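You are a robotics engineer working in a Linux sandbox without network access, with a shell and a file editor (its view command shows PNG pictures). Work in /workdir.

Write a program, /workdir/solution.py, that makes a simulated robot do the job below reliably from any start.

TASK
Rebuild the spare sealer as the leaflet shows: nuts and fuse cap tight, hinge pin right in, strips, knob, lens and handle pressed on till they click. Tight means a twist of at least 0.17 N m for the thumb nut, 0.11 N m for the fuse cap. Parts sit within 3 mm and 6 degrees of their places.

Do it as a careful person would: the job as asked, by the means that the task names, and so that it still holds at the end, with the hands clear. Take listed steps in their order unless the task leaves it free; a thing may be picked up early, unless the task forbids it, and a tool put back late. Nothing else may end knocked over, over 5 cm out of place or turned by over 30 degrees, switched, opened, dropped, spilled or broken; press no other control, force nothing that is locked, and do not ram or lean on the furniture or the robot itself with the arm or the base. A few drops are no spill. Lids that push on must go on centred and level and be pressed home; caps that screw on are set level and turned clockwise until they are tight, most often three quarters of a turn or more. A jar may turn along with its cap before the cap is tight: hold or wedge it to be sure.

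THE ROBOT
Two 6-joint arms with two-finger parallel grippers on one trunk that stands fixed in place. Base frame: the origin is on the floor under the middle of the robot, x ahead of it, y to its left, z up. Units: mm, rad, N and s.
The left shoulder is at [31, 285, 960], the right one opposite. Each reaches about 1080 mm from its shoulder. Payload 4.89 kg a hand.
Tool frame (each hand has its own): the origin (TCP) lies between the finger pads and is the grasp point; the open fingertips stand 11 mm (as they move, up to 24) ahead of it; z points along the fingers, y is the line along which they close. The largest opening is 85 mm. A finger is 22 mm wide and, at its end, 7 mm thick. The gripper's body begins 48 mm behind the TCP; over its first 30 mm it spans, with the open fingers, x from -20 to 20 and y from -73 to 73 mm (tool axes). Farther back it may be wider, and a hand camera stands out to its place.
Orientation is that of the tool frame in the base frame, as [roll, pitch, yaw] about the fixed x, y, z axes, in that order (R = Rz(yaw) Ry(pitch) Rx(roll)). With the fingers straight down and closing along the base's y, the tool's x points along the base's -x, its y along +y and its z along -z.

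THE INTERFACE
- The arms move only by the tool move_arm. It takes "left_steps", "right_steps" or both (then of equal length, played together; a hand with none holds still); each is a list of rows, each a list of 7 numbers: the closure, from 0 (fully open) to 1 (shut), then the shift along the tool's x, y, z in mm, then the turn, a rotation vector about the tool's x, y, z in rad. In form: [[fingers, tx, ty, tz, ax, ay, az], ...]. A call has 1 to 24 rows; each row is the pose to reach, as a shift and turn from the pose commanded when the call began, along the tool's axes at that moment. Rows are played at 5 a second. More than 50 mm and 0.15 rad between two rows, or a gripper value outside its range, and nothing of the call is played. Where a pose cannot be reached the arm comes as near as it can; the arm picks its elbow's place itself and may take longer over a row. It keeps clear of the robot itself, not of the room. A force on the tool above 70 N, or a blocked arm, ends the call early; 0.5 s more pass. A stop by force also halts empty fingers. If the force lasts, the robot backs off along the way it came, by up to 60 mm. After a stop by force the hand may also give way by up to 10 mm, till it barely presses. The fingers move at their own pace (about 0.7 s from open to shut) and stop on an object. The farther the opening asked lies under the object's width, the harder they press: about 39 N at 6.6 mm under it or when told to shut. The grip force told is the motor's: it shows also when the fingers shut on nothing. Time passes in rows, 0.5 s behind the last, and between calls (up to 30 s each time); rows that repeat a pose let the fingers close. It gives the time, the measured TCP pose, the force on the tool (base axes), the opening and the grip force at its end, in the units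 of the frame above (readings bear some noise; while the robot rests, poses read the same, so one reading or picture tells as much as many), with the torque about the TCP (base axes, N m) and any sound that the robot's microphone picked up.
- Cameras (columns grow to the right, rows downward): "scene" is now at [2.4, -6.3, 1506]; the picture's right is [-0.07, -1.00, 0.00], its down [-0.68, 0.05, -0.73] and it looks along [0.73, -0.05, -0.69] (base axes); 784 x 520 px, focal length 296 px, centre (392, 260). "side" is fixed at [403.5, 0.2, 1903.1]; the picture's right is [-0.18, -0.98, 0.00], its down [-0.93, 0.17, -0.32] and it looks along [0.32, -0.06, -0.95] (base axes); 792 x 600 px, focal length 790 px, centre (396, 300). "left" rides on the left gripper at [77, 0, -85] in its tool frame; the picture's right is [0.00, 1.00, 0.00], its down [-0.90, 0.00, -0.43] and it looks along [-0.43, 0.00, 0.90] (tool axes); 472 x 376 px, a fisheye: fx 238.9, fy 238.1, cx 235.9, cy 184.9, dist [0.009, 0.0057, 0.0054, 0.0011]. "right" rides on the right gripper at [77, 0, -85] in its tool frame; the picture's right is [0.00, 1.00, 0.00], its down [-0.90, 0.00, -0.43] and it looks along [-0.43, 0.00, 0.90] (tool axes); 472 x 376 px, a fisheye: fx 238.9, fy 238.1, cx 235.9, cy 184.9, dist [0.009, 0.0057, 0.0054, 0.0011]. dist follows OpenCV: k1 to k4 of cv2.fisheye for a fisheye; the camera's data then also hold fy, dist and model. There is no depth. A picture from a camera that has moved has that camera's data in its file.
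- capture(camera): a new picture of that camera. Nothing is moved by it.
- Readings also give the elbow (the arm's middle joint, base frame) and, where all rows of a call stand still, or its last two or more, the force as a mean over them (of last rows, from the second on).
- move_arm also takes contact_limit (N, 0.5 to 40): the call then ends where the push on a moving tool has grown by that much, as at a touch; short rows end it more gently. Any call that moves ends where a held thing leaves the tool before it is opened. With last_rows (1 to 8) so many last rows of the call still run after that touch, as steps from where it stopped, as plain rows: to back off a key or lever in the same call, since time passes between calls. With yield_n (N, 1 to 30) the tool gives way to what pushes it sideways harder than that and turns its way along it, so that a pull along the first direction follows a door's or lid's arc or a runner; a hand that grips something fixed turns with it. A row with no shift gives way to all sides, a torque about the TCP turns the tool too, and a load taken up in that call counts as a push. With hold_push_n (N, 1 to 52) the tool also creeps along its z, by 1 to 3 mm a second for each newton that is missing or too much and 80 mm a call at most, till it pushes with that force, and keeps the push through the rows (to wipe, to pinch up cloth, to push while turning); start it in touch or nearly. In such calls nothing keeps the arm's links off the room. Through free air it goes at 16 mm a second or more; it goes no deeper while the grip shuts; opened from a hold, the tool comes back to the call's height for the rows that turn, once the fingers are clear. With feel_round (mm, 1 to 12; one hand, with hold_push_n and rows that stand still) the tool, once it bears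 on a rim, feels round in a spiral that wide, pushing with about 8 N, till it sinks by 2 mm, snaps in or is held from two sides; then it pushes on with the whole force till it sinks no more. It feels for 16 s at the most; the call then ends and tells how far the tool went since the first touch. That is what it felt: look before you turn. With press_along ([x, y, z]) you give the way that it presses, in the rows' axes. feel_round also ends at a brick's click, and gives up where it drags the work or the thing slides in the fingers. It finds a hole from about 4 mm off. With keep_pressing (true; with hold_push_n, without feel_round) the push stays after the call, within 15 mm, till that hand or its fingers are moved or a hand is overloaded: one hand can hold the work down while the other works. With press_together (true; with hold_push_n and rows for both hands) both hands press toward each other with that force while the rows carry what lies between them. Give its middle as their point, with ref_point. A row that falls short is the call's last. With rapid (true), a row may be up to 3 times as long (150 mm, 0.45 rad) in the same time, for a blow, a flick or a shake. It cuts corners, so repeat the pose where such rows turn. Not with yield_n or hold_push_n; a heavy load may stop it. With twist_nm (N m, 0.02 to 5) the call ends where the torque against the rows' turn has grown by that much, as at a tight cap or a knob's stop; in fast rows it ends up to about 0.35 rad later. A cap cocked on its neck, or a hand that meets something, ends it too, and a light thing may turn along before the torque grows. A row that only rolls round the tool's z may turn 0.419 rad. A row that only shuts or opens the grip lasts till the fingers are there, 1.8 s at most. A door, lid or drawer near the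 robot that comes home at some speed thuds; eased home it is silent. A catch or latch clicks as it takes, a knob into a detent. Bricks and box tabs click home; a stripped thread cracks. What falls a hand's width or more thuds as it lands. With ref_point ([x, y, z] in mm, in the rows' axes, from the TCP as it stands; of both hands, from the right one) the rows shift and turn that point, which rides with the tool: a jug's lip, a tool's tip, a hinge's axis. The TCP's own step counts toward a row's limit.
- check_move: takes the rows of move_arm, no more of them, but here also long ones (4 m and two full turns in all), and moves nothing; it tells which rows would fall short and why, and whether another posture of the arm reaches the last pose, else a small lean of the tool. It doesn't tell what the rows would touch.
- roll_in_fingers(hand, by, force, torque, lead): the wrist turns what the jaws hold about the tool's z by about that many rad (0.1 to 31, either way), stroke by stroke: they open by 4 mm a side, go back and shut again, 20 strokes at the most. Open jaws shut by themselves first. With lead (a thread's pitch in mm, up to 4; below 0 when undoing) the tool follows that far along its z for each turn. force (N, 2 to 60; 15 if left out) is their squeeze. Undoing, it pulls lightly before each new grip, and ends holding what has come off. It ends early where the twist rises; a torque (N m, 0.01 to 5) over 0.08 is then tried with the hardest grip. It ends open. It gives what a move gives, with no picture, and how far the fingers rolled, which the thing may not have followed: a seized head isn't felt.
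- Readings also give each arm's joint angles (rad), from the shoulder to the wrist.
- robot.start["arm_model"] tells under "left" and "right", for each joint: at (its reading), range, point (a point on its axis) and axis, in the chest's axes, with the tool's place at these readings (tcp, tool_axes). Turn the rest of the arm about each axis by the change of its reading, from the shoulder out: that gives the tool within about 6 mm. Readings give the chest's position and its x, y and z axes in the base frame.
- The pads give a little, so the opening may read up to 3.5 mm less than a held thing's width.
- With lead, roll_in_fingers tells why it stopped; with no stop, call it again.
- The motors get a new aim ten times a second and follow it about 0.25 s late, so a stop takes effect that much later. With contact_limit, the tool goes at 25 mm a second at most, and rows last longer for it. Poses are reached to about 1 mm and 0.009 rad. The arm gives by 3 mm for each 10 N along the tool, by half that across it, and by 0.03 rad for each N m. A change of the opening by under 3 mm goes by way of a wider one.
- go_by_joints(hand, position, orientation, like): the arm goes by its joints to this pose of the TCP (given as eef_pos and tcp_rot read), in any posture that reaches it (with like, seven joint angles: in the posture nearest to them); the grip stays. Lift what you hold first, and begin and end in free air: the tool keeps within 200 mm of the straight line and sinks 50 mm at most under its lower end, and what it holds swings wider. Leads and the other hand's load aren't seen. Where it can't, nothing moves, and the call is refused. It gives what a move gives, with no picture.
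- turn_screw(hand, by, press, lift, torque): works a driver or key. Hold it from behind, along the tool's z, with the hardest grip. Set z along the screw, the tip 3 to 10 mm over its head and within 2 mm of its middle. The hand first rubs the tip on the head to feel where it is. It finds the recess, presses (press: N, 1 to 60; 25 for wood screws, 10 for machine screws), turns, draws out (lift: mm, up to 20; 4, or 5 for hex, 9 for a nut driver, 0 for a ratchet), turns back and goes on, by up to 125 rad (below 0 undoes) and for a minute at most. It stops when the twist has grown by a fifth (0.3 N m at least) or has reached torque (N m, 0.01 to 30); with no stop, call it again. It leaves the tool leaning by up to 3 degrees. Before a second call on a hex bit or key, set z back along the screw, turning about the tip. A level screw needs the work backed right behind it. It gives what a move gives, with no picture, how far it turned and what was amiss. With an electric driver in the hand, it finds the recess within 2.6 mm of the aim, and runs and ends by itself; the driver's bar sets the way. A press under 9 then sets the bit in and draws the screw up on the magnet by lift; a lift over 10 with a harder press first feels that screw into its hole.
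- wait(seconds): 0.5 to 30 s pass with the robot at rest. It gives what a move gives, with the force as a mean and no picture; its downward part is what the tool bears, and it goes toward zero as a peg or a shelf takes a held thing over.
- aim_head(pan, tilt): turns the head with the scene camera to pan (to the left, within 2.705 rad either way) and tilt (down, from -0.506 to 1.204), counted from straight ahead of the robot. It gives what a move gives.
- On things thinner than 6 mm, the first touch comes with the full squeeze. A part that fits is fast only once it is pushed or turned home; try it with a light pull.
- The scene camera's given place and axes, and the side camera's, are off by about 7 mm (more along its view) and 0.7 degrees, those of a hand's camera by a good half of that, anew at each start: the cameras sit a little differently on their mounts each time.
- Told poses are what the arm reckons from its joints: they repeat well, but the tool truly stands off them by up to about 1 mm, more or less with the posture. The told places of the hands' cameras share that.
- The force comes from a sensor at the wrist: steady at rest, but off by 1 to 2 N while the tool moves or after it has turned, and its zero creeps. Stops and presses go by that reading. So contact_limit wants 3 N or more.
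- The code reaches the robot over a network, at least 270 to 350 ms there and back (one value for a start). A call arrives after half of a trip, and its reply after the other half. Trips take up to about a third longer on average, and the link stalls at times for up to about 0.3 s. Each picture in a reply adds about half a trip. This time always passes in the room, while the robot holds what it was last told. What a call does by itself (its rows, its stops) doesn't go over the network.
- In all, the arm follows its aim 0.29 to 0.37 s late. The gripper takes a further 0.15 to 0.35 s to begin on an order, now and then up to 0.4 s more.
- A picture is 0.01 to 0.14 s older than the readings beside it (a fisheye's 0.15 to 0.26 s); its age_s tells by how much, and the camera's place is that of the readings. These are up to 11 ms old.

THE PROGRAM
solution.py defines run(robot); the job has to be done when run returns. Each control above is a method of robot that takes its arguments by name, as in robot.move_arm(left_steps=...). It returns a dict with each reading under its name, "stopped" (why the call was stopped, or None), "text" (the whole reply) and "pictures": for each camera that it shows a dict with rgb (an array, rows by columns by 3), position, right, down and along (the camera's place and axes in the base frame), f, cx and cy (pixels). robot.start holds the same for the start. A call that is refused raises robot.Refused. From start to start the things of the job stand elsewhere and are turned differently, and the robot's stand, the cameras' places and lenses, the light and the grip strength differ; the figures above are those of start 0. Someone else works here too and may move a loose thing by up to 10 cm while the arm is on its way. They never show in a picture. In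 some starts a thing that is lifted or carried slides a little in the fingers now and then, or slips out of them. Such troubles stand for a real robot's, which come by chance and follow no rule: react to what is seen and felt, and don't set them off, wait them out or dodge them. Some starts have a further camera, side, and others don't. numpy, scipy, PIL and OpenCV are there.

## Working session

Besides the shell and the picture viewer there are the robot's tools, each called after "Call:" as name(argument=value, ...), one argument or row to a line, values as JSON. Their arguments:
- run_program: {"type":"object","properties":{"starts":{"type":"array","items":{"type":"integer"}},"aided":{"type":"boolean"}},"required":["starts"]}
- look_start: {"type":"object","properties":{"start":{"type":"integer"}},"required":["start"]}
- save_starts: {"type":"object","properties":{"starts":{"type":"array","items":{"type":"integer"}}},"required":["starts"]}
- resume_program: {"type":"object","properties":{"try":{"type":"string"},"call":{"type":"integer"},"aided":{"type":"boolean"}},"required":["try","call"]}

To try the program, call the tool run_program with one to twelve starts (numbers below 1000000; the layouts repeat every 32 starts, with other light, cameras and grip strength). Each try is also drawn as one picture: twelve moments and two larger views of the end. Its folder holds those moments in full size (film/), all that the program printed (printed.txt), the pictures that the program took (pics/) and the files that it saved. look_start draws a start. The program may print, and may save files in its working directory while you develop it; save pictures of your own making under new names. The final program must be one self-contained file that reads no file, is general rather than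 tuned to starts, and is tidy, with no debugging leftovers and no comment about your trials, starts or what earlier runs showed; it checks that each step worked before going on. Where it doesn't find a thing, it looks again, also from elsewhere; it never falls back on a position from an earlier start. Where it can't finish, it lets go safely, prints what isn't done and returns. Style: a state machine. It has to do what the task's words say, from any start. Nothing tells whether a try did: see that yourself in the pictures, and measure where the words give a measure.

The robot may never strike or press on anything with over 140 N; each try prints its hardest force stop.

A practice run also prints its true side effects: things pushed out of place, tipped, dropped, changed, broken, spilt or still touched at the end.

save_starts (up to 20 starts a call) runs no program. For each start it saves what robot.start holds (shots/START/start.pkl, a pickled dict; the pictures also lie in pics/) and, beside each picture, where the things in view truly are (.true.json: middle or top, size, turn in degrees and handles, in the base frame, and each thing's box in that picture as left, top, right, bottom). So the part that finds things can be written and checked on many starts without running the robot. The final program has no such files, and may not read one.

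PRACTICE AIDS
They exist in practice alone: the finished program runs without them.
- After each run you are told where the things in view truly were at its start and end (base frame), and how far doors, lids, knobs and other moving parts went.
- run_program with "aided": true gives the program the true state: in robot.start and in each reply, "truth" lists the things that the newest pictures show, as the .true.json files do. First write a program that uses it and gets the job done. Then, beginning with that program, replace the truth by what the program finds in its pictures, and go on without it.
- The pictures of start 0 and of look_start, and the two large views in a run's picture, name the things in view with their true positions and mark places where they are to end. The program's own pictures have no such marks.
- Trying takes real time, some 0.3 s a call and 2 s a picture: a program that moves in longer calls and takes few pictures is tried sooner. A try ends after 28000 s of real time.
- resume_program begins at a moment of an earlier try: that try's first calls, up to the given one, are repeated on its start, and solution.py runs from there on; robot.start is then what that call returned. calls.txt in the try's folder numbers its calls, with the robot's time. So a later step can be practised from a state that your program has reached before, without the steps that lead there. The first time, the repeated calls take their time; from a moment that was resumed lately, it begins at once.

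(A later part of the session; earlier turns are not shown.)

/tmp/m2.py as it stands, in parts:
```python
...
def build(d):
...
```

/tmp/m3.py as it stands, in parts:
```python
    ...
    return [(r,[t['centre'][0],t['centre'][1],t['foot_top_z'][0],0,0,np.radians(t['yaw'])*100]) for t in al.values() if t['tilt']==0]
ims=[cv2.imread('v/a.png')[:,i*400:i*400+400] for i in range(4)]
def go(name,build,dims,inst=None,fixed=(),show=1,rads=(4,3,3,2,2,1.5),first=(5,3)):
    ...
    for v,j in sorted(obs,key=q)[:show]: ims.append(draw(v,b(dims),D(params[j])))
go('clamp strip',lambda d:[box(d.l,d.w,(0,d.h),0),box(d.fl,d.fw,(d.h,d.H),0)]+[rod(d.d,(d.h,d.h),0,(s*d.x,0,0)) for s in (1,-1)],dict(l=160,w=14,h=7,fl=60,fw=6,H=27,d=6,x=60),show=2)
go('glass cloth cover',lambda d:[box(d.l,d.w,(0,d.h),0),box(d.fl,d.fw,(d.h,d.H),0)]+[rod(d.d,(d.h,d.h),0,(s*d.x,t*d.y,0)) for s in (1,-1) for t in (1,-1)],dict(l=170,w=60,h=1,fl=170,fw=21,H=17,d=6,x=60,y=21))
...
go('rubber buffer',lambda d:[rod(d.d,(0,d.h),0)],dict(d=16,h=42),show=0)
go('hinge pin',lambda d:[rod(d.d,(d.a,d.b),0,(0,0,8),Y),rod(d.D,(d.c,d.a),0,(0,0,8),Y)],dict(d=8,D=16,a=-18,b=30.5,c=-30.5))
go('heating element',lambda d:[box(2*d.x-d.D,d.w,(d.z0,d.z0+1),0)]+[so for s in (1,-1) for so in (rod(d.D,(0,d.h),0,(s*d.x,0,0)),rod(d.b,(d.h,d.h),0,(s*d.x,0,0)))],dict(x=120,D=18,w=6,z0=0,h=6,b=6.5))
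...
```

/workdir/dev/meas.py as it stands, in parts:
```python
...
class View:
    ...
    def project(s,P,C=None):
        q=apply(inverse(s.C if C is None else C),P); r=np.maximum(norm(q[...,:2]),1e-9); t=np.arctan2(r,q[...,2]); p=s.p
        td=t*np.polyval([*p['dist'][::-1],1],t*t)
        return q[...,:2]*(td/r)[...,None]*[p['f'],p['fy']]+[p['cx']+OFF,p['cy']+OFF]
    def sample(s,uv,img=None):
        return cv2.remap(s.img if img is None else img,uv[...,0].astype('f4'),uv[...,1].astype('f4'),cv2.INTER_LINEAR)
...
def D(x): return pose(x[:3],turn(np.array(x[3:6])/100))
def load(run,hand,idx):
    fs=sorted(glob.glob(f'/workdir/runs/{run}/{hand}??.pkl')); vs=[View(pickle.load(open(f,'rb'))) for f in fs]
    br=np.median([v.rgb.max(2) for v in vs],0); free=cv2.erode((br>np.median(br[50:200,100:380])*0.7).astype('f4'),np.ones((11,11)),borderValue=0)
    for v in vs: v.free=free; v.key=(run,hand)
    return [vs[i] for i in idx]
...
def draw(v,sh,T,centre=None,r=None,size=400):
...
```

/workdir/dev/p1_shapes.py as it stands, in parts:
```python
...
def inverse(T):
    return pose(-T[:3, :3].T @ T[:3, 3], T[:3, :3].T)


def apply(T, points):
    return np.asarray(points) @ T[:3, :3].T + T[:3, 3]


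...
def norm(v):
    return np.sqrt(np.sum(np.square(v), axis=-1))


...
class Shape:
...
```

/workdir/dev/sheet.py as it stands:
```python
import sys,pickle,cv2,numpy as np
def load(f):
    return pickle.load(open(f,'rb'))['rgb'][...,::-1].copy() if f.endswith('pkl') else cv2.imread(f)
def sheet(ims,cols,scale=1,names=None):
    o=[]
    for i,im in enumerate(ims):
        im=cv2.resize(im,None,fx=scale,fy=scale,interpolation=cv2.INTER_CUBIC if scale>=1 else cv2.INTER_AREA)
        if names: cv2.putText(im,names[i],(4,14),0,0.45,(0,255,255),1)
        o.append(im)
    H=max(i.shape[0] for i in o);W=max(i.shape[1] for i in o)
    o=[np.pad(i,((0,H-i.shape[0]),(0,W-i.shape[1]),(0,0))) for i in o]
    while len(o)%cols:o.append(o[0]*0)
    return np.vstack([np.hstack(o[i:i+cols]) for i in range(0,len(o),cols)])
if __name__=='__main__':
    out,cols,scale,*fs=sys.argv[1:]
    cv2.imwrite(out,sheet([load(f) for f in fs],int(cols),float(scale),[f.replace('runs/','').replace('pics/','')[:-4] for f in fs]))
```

View /workdir/v/a.png

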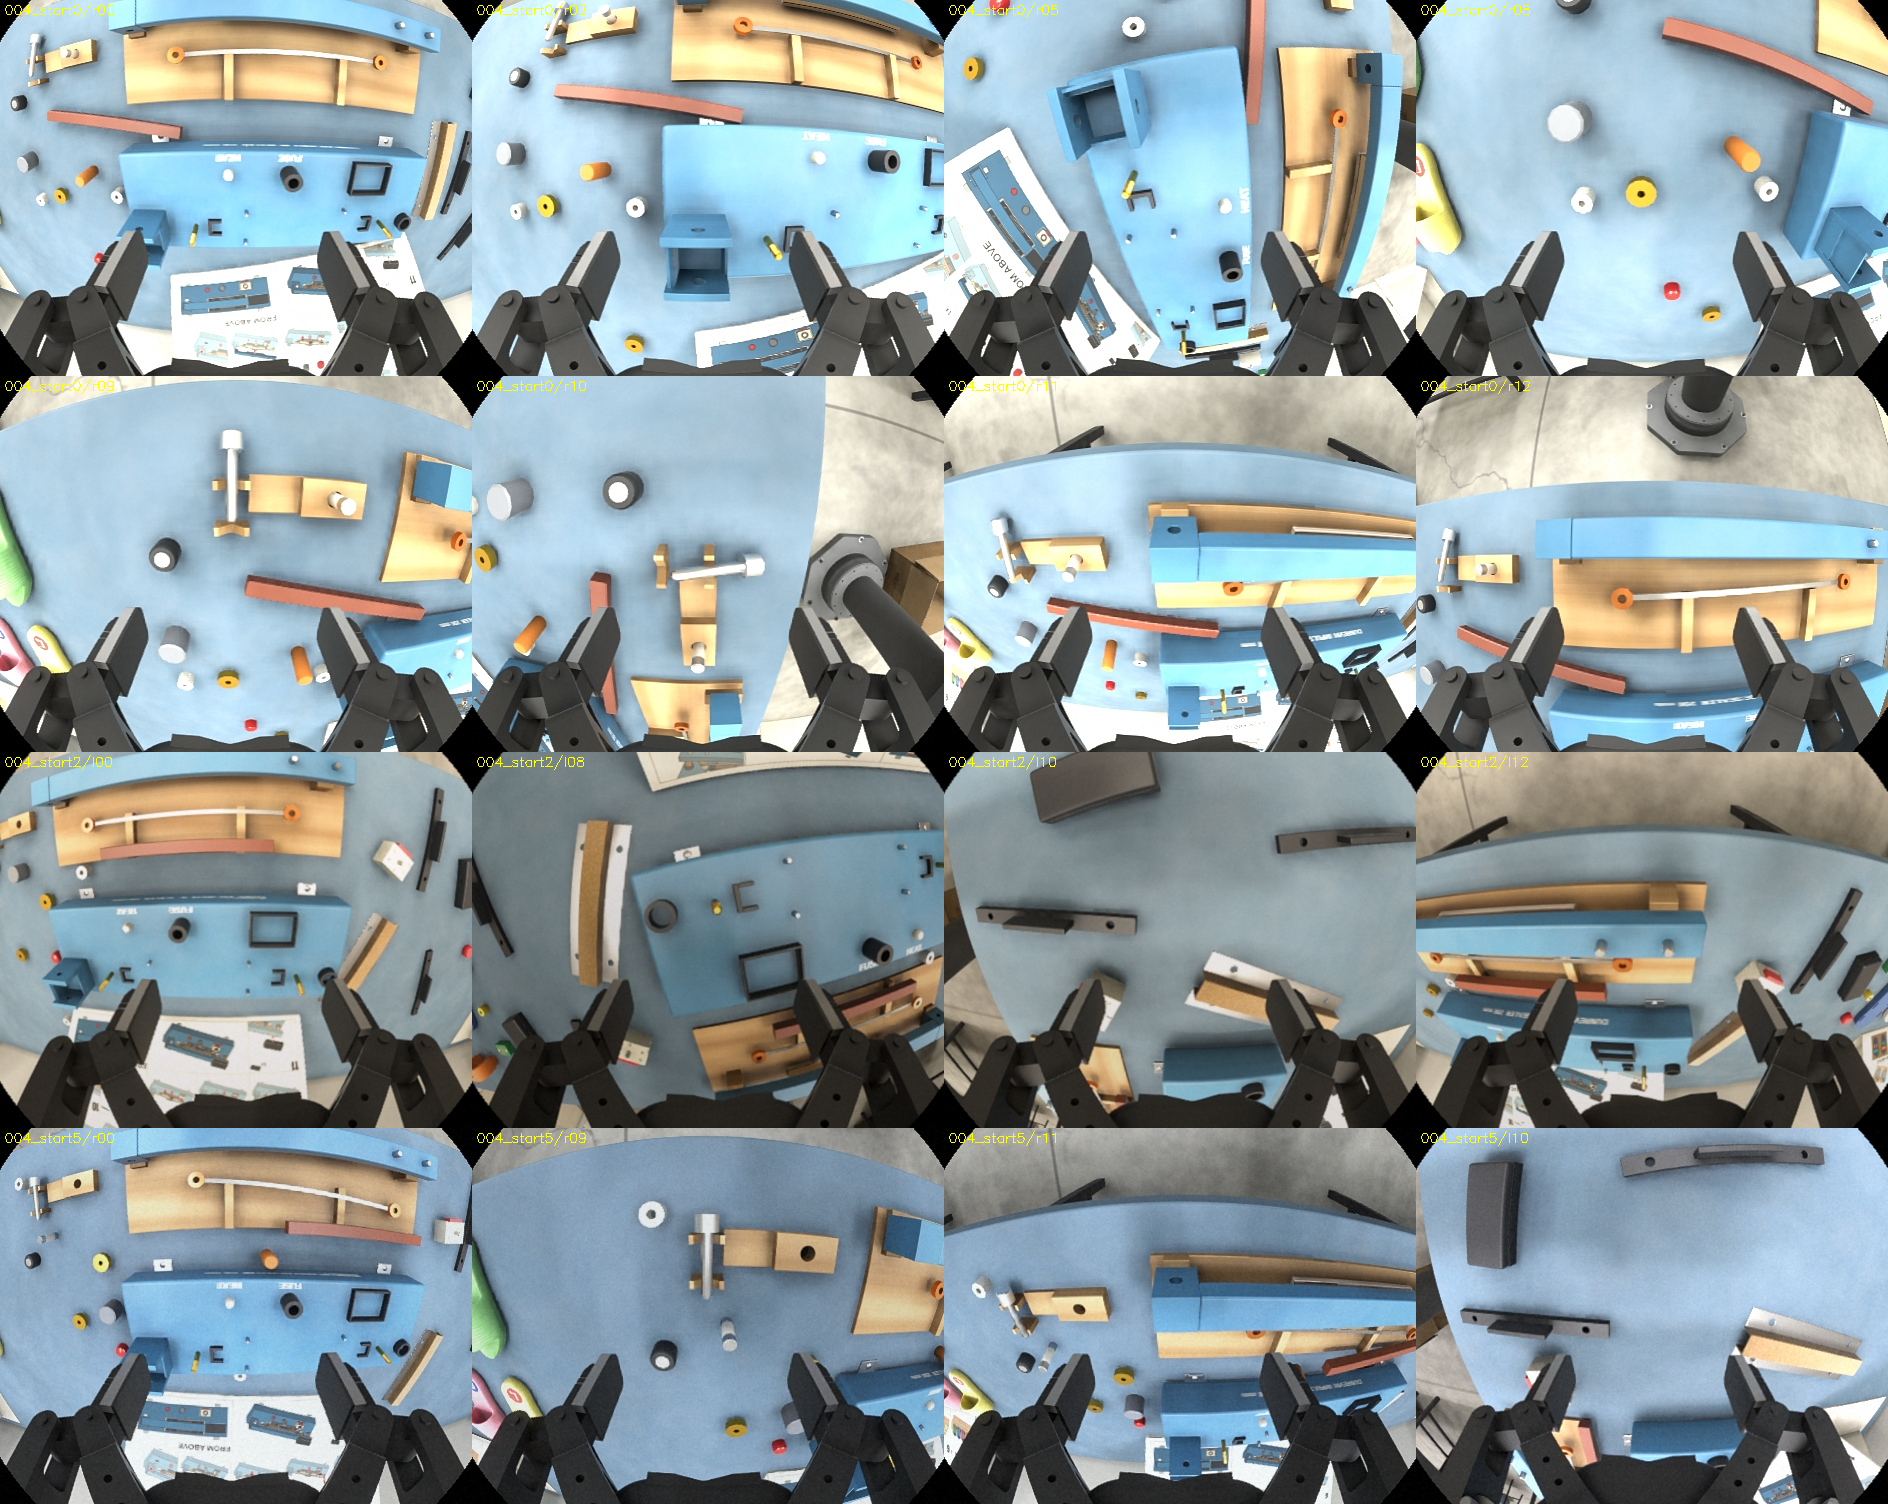

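```bash
cd /workdir && ls /tmp/m2.pkl && cat > /tmp/z1.py <<'E'
import sys; sys.path.insert(0,'/workdir/dev')
from meas import *
dims,P0=pickle.load(open('/tmp/m2.pkl','rb'))
print({k:round(float(v),1) for k,v in dims.items()}); print(P0)
runs=['004_start0','004_start2','004_start5']
V={r:load(r,'r',range(14))+load(r,'l',range(15)) for r in runs}
for r in runs:
    for v in V[r]: v.C=v.told@D(P0[v.key])
def crop(v,p,rmm,size=230):
    c=v.project(np.array(p,float)); r=rmm*239/norm(v.C[:3,3]-p)
    k=size/2/r; A=np.array([[k,0,size/2-k*c[0]],[0,k,size/2-k*c[1]]])
    return cv2.warpAffine(v.rgb[...,::-1].copy(),A,(size,size),flags=cv2.INTER_CUBIC)
ims=[]
def best(r,p,rmm,n):
    p=np.array(p,float)
    vs=[v for v in V[r] if v.sample(v.project(p)[None,None],v.free)[0,0]>0.5 and apply(inverse(v.C),p)[2]>0]
    vs.sort(key=lambda v:norm(v.C[:3,3]-p))
    ims.extend(crop(v,p,rmm) for v in vs[:n])
best(runs[0],[1003,-410,747],20,3);best(runs[1],[895,-352,747],20,3);best(runs[2],[920,-428,747],20,2)
best(runs[0],[688,258,750],60,3);best(runs[1],[755,330,750],60,2);best(runs[2],[697,218,750],60,3)
best(runs[0],[661,-440,756],45,4);best(runs[2],[668,-540,756],45,4)
best(runs[0],[675,-376,756],45,4);best(runs[0],[721,-493,749],22,2);best(runs[0],[815,-497,754],28,2)
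cv2.imwrite('v/a.png',sheet(ims,8))
E
python3 /tmp/z1.py
```

```text
/tmp/m2.pkl
{'dx': 126.4, 'dy': 378.2, 'H': 50.0, 'lx': 29.8, 'sy1': 134.7, 'sy2': -105.0, 'sd': 5.3, 'sh': 34.9, 'ui1': 115.9, 'ui2': -86.2, 'uw': 3.4, 'ug': 15.2, 'ul': 11.9, 'uh': 5.0, 'px1': 8.7, 'px2': 50.6, 'py1': 74.9, 'py2': -45.1, 'pd': 4.3, 'ph': 8.3, 'by': 175.8, 'bo': 23.7, 'bi': 16.6, 'bh': 11.3, 'tx': -35.3, 'ty': 99.9, 'ta': 33.4, 'tb': 45.2, 'tw': 2.7, 'th': 8.1, 'fx': -38.0, 'fy': 0.0, 'fo': 19.5, 'fi': 9.9, 'fh': 23.5, 'Lx': -38.5, 'Ly': -64.9, 'Ld': 9.6, 'Lh': 8.1, 'cy': -160.7, 'cw': 41.3, 'ci': 31.7, 'ct': 6.0, 'ch': 55.3, 'ew': 30.8, 'et': 2.8, 'eh1': 28.2, 'eh2': 42.6, 'hz': 39.8, 'hd': 8.7, 'hy': -159.7, 'fl': 21.0}
{'004_start0': array([ 863.06, -110.36,  740.04,   -0.03,   -0.1 ,    0.15]), ('004_start0', 'r'): array([ 1.75, -1.73, 10.7 , -0.39,  0.4 , -0.3 ]), ('004_start0', 'l'): array([ 1.61,  4.  , -0.01,  0.24,  0.34,  0.22]), '004_start2': array([ 863.16, -109.91,  739.99,    0.01,   -0.12,    0.18]), ('004_start2', 'r'): array([ 1.47,  0.16, 10.  , -0.59, -0.34, -0.3 ]), ('004_start2', 'l'): array([-3.52, -0.01,  2.75,  0.24,  0.41, -0.62]), '004_start5': array([ 863.68, -209.68,  740.01,    0.03,   -0.1 ,    0.61]), ('004_start5', 'r'): array([1.78, 0.77, 7.65, 0.25, 0.44, 0.17]), ('004_start5', 'l'): array([ 0.45, -1.88, -7.56, -0.04,  0.5 , -0.39])}
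```

View /workdir/v/a.png

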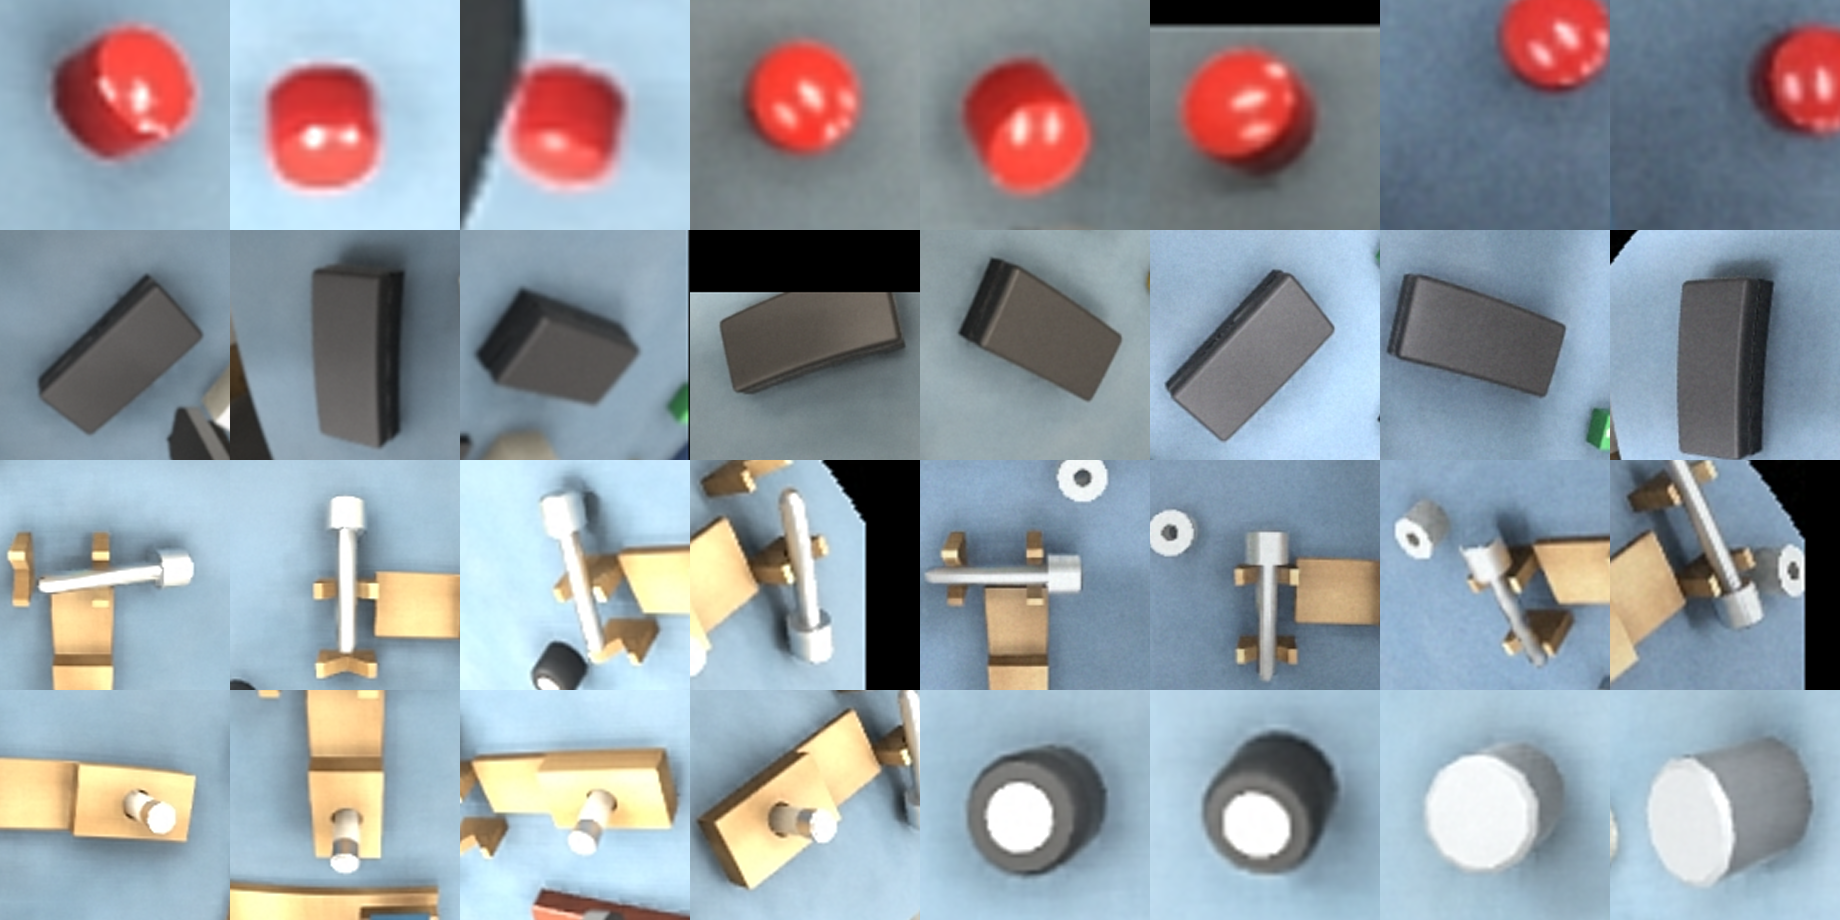

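```bash
cd /workdir && cp /tmp/m2.pkl /tmp/m2.py /tmp/m3.py dev/ && cat > /tmp/m4.py <<'E'
src=open('/tmp/m3.py').read().split("go('clamp strip'")[0].replace("ims=[cv2.imread('v/a.png')[:,i*400:i*400+400] for i in range(4)]","ims=[]")
exec(src)
S=[(r,list(P0[r])) for r in runs]
def rack(d):
    o=[box((d.x0,d.x1),(d.y0,d.y1),(0,d.h),0)]
    o+=[box((d.rx0,d.rx1),(y-d.rw/2,y+d.rw/2),(d.h,d.rh),0) for y in (d.ry1,d.ry2)]
    o+=[box((d.bx0,d.bx1),(y-d.bw/2,y+d.bw/2),(d.h,h),0) for y,h in ((d.by1,d.bh1),(d.by2,d.bh2))]
    o+=[box((-228,-198),(-155.5,181.5),(34,52),0),box((-228,-198),(-185.5,-155.5),(14,52),0)]
    return o
def show(build,dims,sel):
    sh=Shape(*build(NS(**dims)))
    for r,i,c,rad in sel: ims.append(draw(V[runs[r]][i],sh,D(P0[runs[r]]),c,rad,460))
d=dict(x0=-243,x1=-115,y0=-180,y1=190,h=6,rx0=-175,rx1=-117,rw=10,rh=18,ry1=65,ry2=-65,bx0=-230,bx1=-196,bw=20,by1=160,bh1=34,by2=-168,bh2=14)
go('rack',rack,d,inst=S,first=None,rads=(10,8,6,4,3,2,2),show=0)
show(rack,d,[(0,11,(-190,-100,10),200),(1,26,(-190,100,10),200),(2,0,(-170,0,10),200)])
def small(d):
    return [box((d.x0,d.x1),(d.y0,d.y1),(0,d.h),0),rod(d.d,(d.h,d.h),0,(d.hx,d.hy,0)),box((d.x0,d.x1),(d.y1,d.y2),(0,d.h2),0)]+[box((x-d.t/2,x+d.t/2),(d.v0,d.v1),(0,d.vh),0) for x in (d.va,d.vb)]
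d=dict(x0=-203,x1=-175,y0=-236,y1=-282,y2=-316,h=20,d=12,hx=-189,hy=-256,h2=5,t=6,v0=-318,v1=-342,vh=22,va=-205,vb=-172)
go('small',small,d,inst=S,first=None,rads=(6,4,3,2,2),show=0)
show(small,d,[(2,9,(-189,-290,10),100)])
go('lens',lambda d:[rod(d.d,(0,d.h),0)],dict(d=18,h=14),inst=[('004_start0',[1003,-410,740,0,0,0]),('004_start2',[897,-354,740,0,0,0]),('004_start5',[909,-420,740,0,0,0])],first=(14,10,8,5,3),show=1)
go('handle',lambda d:[box(d.l,d.w,(0,d.h),0),box(d.L,d.W,(d.h,d.H),0)],dict(l=84,w=39,h=10,L=84,W=39,H=24),inst=[('004_start0',[688,258,740,0,0,135]),('004_start2',[755,330,740,0,0,15]),('004_start5',[697,218,740,0,0,145])],first=(12,10,8,5,3),show=2)
go('hinge pin',lambda d:[rod(d.d,(d.a,d.b),0,(0,0,8),Y),rod(d.D,(d.c,d.a),0,(0,0,8),Y)],dict(d=8,D=16,a=-18,b=30.5,c=-30.5))
cv2.imwrite('v/b.png',sheet(ims,4))
E
python3 /tmp/m4.py; python3 dev/sheet.py v/a.png 3 0.8 shots/{0,9,13,18,24,26}/pics/000_scene.png
```

```text
n 16433 median res 0.427
rack {'x0': -233.0, 'x1': -113.6, 'y0': -189.6, 'y1': 189.9, 'h': 5.3, 'rx0': -168.1, 'rx1': -113.3, 'rw': 9.7, 'rh': 17.3, 'ry1': 64.9, 'ry2': -65.0, 'bx0': -229.8, 'bx1': -193.6, 'bw': 19.5, 'by1': 155.1, 'bh1': 38.5, 'by2': -169.5, 'bh2': 17.8}
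    [0. 0. 0.] [0. 0. 0.] [0. 0. 0.]
n 4500 median res 0.435
small {'x0': -202.5, 'x1': -174.5, 'y0': -231.2, 'y1': -280.5, 'y2': -317.2, 'h': 13.2, 'd': 11.4, 'hx': -188.5, 'hy': -255.7, 'h2': 4.3, 't': 6.9, 'v0': -318.3, 'v1': -339.0, 'vh': 18.2, 'va': -203.5, 'vb': -171.1}
    [0. 0. 0.] [0. 0. 0.] [0. 0. 0.]
n 755 median res 0.411
n 678 median res 0.301
lens {'d': 17.9, 'h': 12.5}
    [ 4.64 -2.8  -1.29] [0.65 0.98 2.34] [ 4.79 -8.85  0.67]
n 1632 median res 0.811
n 1533 median res 0.423
handle {'l': 83.0, 'w': 38.8, 'h': 9.5, 'L': 83.4, 'W': 38.5, 'H': 20.6}
    [ 5.11 -5.48 -1.53] [2.29 8.22 5.91] [-3.77 -9.17 -5.96]
n 576 median res 0.777
n 545 median res 0.562
hinge pin {'d': 4.7, 'D': 14.1, 'a': -17.6, 'b': 29.8, 'c': -30.1}
    [ 2.27  0.56 -3.61]
```

View /workdir/v/b.png

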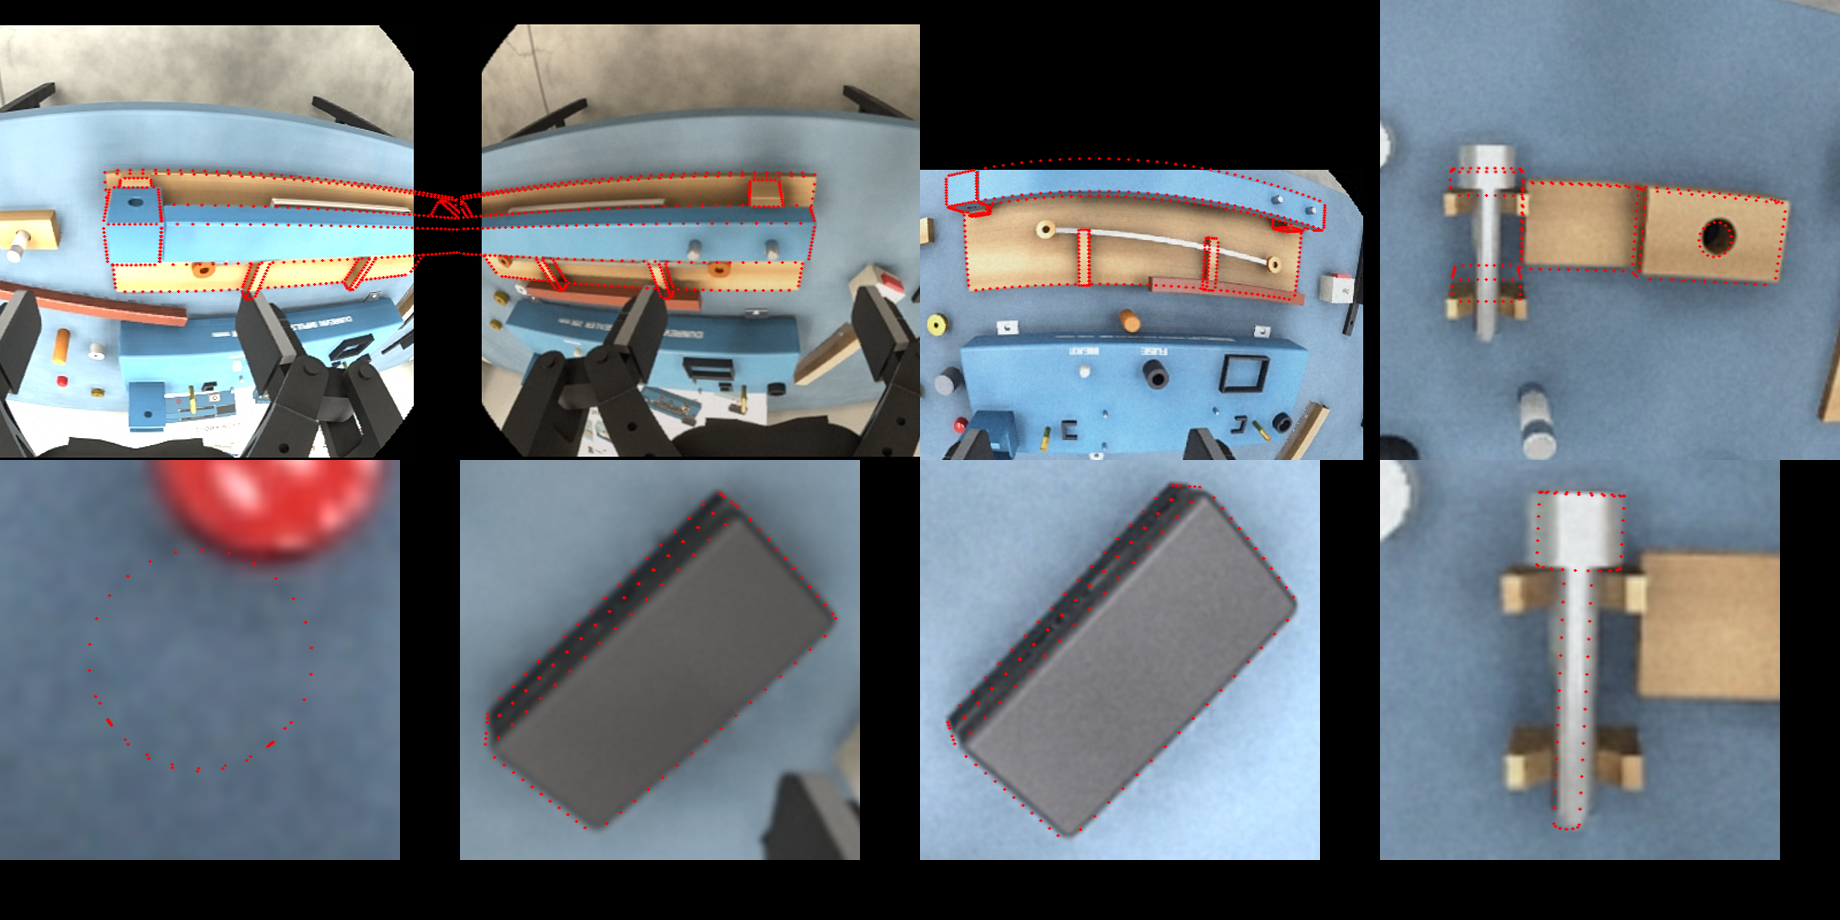

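View /workdir/v/a.png

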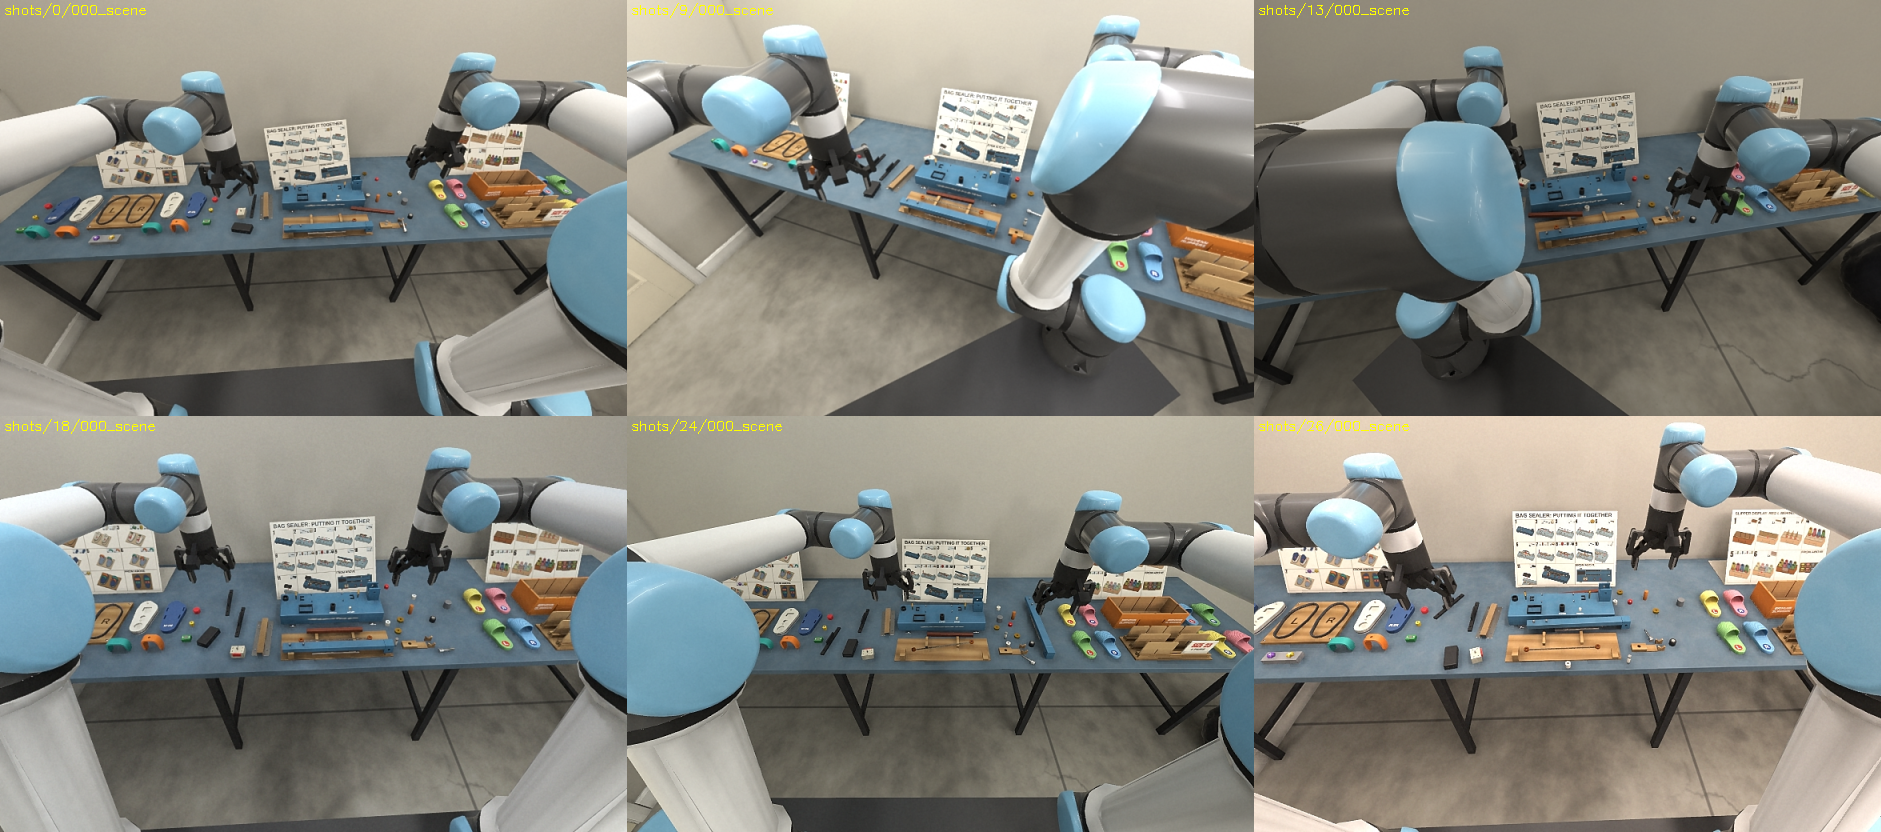

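```bash
cd /workdir && cat > /tmp/lf.py <<'E'
import pickle,numpy as np
np.set_printoptions(precision=2,suppress=True,linewidth=170)
d=pickle.load(open('shots/0/start.pkl','rb'))
def ray(c,u,v):
    c=d['pictures'][c]; r=np.array(c['along'])+(u-c['cx'])/c['f']*np.array(c['right'])+(v-c['cy'])/c['f']*np.array(c['down']); return np.array(c['position']),r/np.linalg.norm(r)
def tri(*R):
    A=sum(np.eye(3)-np.outer(r,r) for o,r in R); return np.linalg.solve(A,sum((np.eye(3)-np.outer(r,r))@o for o,r in R))
def pl(R): return R[0]+R[1]*(740-R[0][2])/R[1][2]
bl,br=pl(ray('side',247,229)),pl(ray('side',488,143)); tl=tri(ray('side',178,52),ray('scene',330,157))
print(bl,br,tl,np.linalg.norm(bl-br),tl-bl,np.linalg.norm(tl-bl))
for h in('left','right'):
    m=d['arm_model'][h]; print(h,[(j['range']) for j in m['joints']] if 'joints' in m else m)
import json,glob
for s in range(32):
    d=pickle.load(open(f'shots/{s}/start.pkl','rb'))
    t=[t for t in json.load(open(f'shots/{s}/pics/000_scene.true.json'))['things'] if t['name']=='spare sealer arm'][0]
    print(s,t['centre'],t['yaw'],d['head pan, tilt'],np.round(d['left_eef_pos']),np.round(d['right_eef_pos']),d['left_tcp_rot'][2],d['right_tcp_rot'][2],round(d['pictures']['scene']['f']))
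print(d['pictures']['left'].keys(),d['pictures']['scene'].keys(),d['pictures']['left']['right'],d['pictures']['left']['position'])
E
python3 /tmp/lf.py; python3 dev/sheet.py v/a.png 4 1 runs/005_start2/{bar_over,bush_over,el_over,nut_over}.pkl runs/005_start34/{str_held,tim_held}.pkl runs/005_start66/{cap_over,arm_over}.pkl
```

```text
[954.08 141.23 740.  ] [1036.2  -273.25  740.  ] [1082.85  155.34 1031.33] 422.53499738852264 [128.77  14.11 291.33] 318.8320987114334
left {'at': [0.21066, 0.05096, 0.0, 1.67203, 1.72142, 1.57097, 0.21014], 'range': [[-2.96706, 2.96706], [-1.65806, 1.95477], [0.0, 0.0], [0.03491, 2.86234], [-1.15192, 4.76475], [-2.96706, 2.96706], [-3.05433, 3.05433]], 'point': [[60.0, 420.0, 0.0], [31.2, 285.0, 0.0], [31.2, 285.0, 0.0], [79.7, 408.6, 424.4], [458.6, 327.6, 365.0], [432.1, 203.4, 365.0], [529.7, 182.6, 264.8]], 'axis': [[0.0, 0.0, -1.0], [0.2091, 0.9779, 0.0], [0.0, 0.0, 0.0], [0.2091, 0.9779, 0.0], [-0.2091, -0.9779, 0.0], [0.9779, -0.2091, -0.0017], [0.0016, -0.0005, 1.0]], 'slides': [False, False, False, False, False, False, False], 'tcp': [529.5, 182.6, 122.8], 'tool_axes': [[-1.0, 0.0006, 0.0016], [0.0006, 1.0, 0.0005], [-0.0016, 0.0005, -1.0]]}
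right {'at': [-0.19076, -0.05288, 0.0, 1.71252, 1.66155, 1.57307, -0.19094], 'range': [[-2.96706, 2.96706], [-1.65806, 1.95477], [0.0, 0.0], [0.03491, 2.86234], [-1.15192, 4.76475], [-2.96706, 2.96706], [-3.05433, 3.05433]], 'point': [[60.0, -420.0, 0.0], [86.2, -284.5, 0.0], [86.2, -284.5, 0.0], [39.2, -408.9, 424.4], [422.6, -482.9, 389.7], [446.7, -358.2, 389.7], [545.1, -377.5, 289.9]], 'axis': [[0.0, 0.0, 1.0], [0.1897, 0.9818, 0.0], [0.0, 0.0, 0.0], [0.1897, 0.9818, 0.0], [-0.1897, -0.9818, 0.0], [-0.9818, 0.1897, -0.0021], [0.0017, -0.0026, -1.0]], 'slides': [False, False, False, False, False, False, False], 'tcp': [545.3, -377.8, 147.8], 'tool_axes': [[-1.0, -0.0001, -0.0017], [-0.0001, 1.0, -0.0026], [0.0017, -0.0026, -1.0]]}
0 [650.0, -112.0, 776.0] -90.0 [-0.072, 0.754] [ 530.  182. 1083.] [ 545. -378. 1108.] 3.14 3.142 296
1 [650.0, -162.0, 776.0] -90.0 [-0.126, 0.752] [ 472.   46. 1101.] [ 559. -321. 1112.] -3.142 3.14 355
2 [650.0, -112.0, 776.0] -90.0 [-0.291, 0.585] [ 540.  150. 1119.] [ 616. -279. 1027.] 3.141 -3.141 307
3 [650.0, -62.0, 776.0] -90.0 [-0.11, 0.735] [ 659.  279. 1030.] [ 573. -240. 1122.] 3.14 3.14 330
4 [650.0, -62.0, 776.0] -90.0 [-0.075, 0.75] [ 630.  251. 1035.] [ 561. -337. 1114.] 3.14 3.14 363
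5 [650.0, -211.0, 776.0] -90.0 [-0.169, 0.761] [ 554.   83. 1086.] [ 492. -393. 1039.] 3.142 -3.141 360
6 [650.0, -12.0, 776.0] -90.0 [0.023, 0.752] [ 689.  266. 1043.] [ 605. -284. 1100.] -3.142 -3.141 354
7 [650.0, 188.0, 776.0] -90.0 [0.188, 0.792] [ 580.  391. 1082.] [ 551. -101. 1105.] 3.14 -3.142 364
8 [650.0, -161.0, 776.0] -90.0 [-0.173, 0.801] [ 550.  109. 1092.] [ 516. -355. 1046.] 3.141 3.14 371
9 [593.0, -326.0, 776.0] -135.0 [-0.422, 0.796] [ 474.  -23. 1110.] [ 431. -629. 1079.] 3.141 -3.142 338
10 [650.0, -212.0, 776.0] -90.0 [-0.258, 0.796] [ 557.   66. 1067.] [ 664. -433. 1105.] 3.141 -3.142 334
11 [574.0, 345.0, 776.0] -45.0 [0.546, 0.794] [ 562.  579. 1038.] [ 561.   12. 1042.] -3.141 3.141 372
12 [650.0, -12.0, 776.0] -90.0 [-0.012, 0.749] [ 546.  287. 1132.] [ 602. -332. 1032.] -3.142 3.14 342
13 [574.0, 346.0, 776.0] -45.0 [0.604, 0.754] [ 414.  552. 1039.] [ 555.   79. 1033.] -3.142 -3.142 366
14 [650.0, -62.0, 776.0] -90.0 [0.028, 0.747] [ 618.  234. 1047.] [ 655. -314. 1077.] 3.14 -3.141 344
15 [650.0, -112.0, 776.0] -90.0 [-0.045, 0.641] [ 530.  185. 1047.] [ 665. -389. 1032.] 3.141 -3.142 372
16 [650.0, -112.0, 776.0] -90.0 [-0.145, 0.768] [ 548.  115. 1104.] [ 548. -260. 1115.] -3.141 3.141 348
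17 [650.0, -12.0, 776.0] -90.0 [0.134, 0.609] [ 578.  199. 1025.] [ 604. -287. 1043.] 3.142 3.142 371
18 [650.0, -112.0, 776.0] -90.0 [-0.037, 0.773] [ 691.  252. 1036.] [ 622. -289. 1059.] 3.14 3.14 363
19 [650.0, -62.0, 776.0] -90.0 [-0.044, 0.742] [ 609.  158. 1040.] [ 589. -253. 1076.] 3.14 3.141 314
20 [650.0, -62.0, 776.0] -90.0 [-0.051, 0.749] [ 546.  125. 1051.] [ 510. -232. 1048.] 3.142 -3.136 294
21 [650.0, -11.0, 776.0] -90.0 [-0.073, 0.675] [ 578.  211. 1092.] [ 528. -189. 1080.] 3.142 3.142 294
22 [650.0, 188.0, 776.0] -90.0 [0.091, 0.745] [ 511.  334. 1044.] [ 549. -111. 1043.] 3.14 3.14 308
23 [650.0, -12.0, 776.0] -90.0 [0.017, 0.777] [ 563.  255. 1122.] [ 564. -228. 1026.] -3.141 3.141 293
24 [819.0, -433.0, 766.0] 179.0 [-0.003, 0.744] [ 630.  150. 1053.] [ 540. -327. 1071.] -3.141 -3.14 313
25 [650.0, -162.0, 776.0] -90.0 [-0.197, 0.749] [ 591.  186. 1077.] [ 599. -454. 1094.] 3.142 3.14 319
26 [778.0, -69.0, 766.0] -88.0 [-0.033, 0.761] [ 530.  298. 1073.] [ 642. -239. 1095.] -3.142 3.14 379
27 [650.0, -12.0, 776.0] -90.0 [0.038, 0.77] [ 580.  316. 1074.] [ 594. -198. 1071.] -3.141 3.14 370
28 [650.0, -161.0, 776.0] -90.0 [-0.168, 0.768] [ 555.   82. 1071.] [ 503. -328. 1076.] -3.14 -3.14 330
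29 [650.0, -111.0, 776.0] -90.0 [-0.119, 0.77] [ 540.  150. 1072.] [ 571. -359. 1119.] -3.138 3.142 340
30 [650.0, -12.0, 776.0] -90.0 [-0.035, 0.763] [ 535.  166. 1028.] [ 595. -249. 1100.] 3.142 -3.141 359
31 [650.0, -12.0, 776.0] -90.0 [-0.047, 0.791] [ 605.  366. 1029.] [ 526. -191. 1114.] 3.142 -3.141 314
dict_keys(['position', 'right', 'down', 'along', 'f', 'cx', 'cy', 'fy', 'dist', 'model', 'age_s', 'rgb']) dict_keys(['position', 'right', 'down', 'along', 'f', 'cx', 'cy', 'age_s', 'rgb']) [ 0.  1. -0.] [ 528.4  365.8 1113.7]
```

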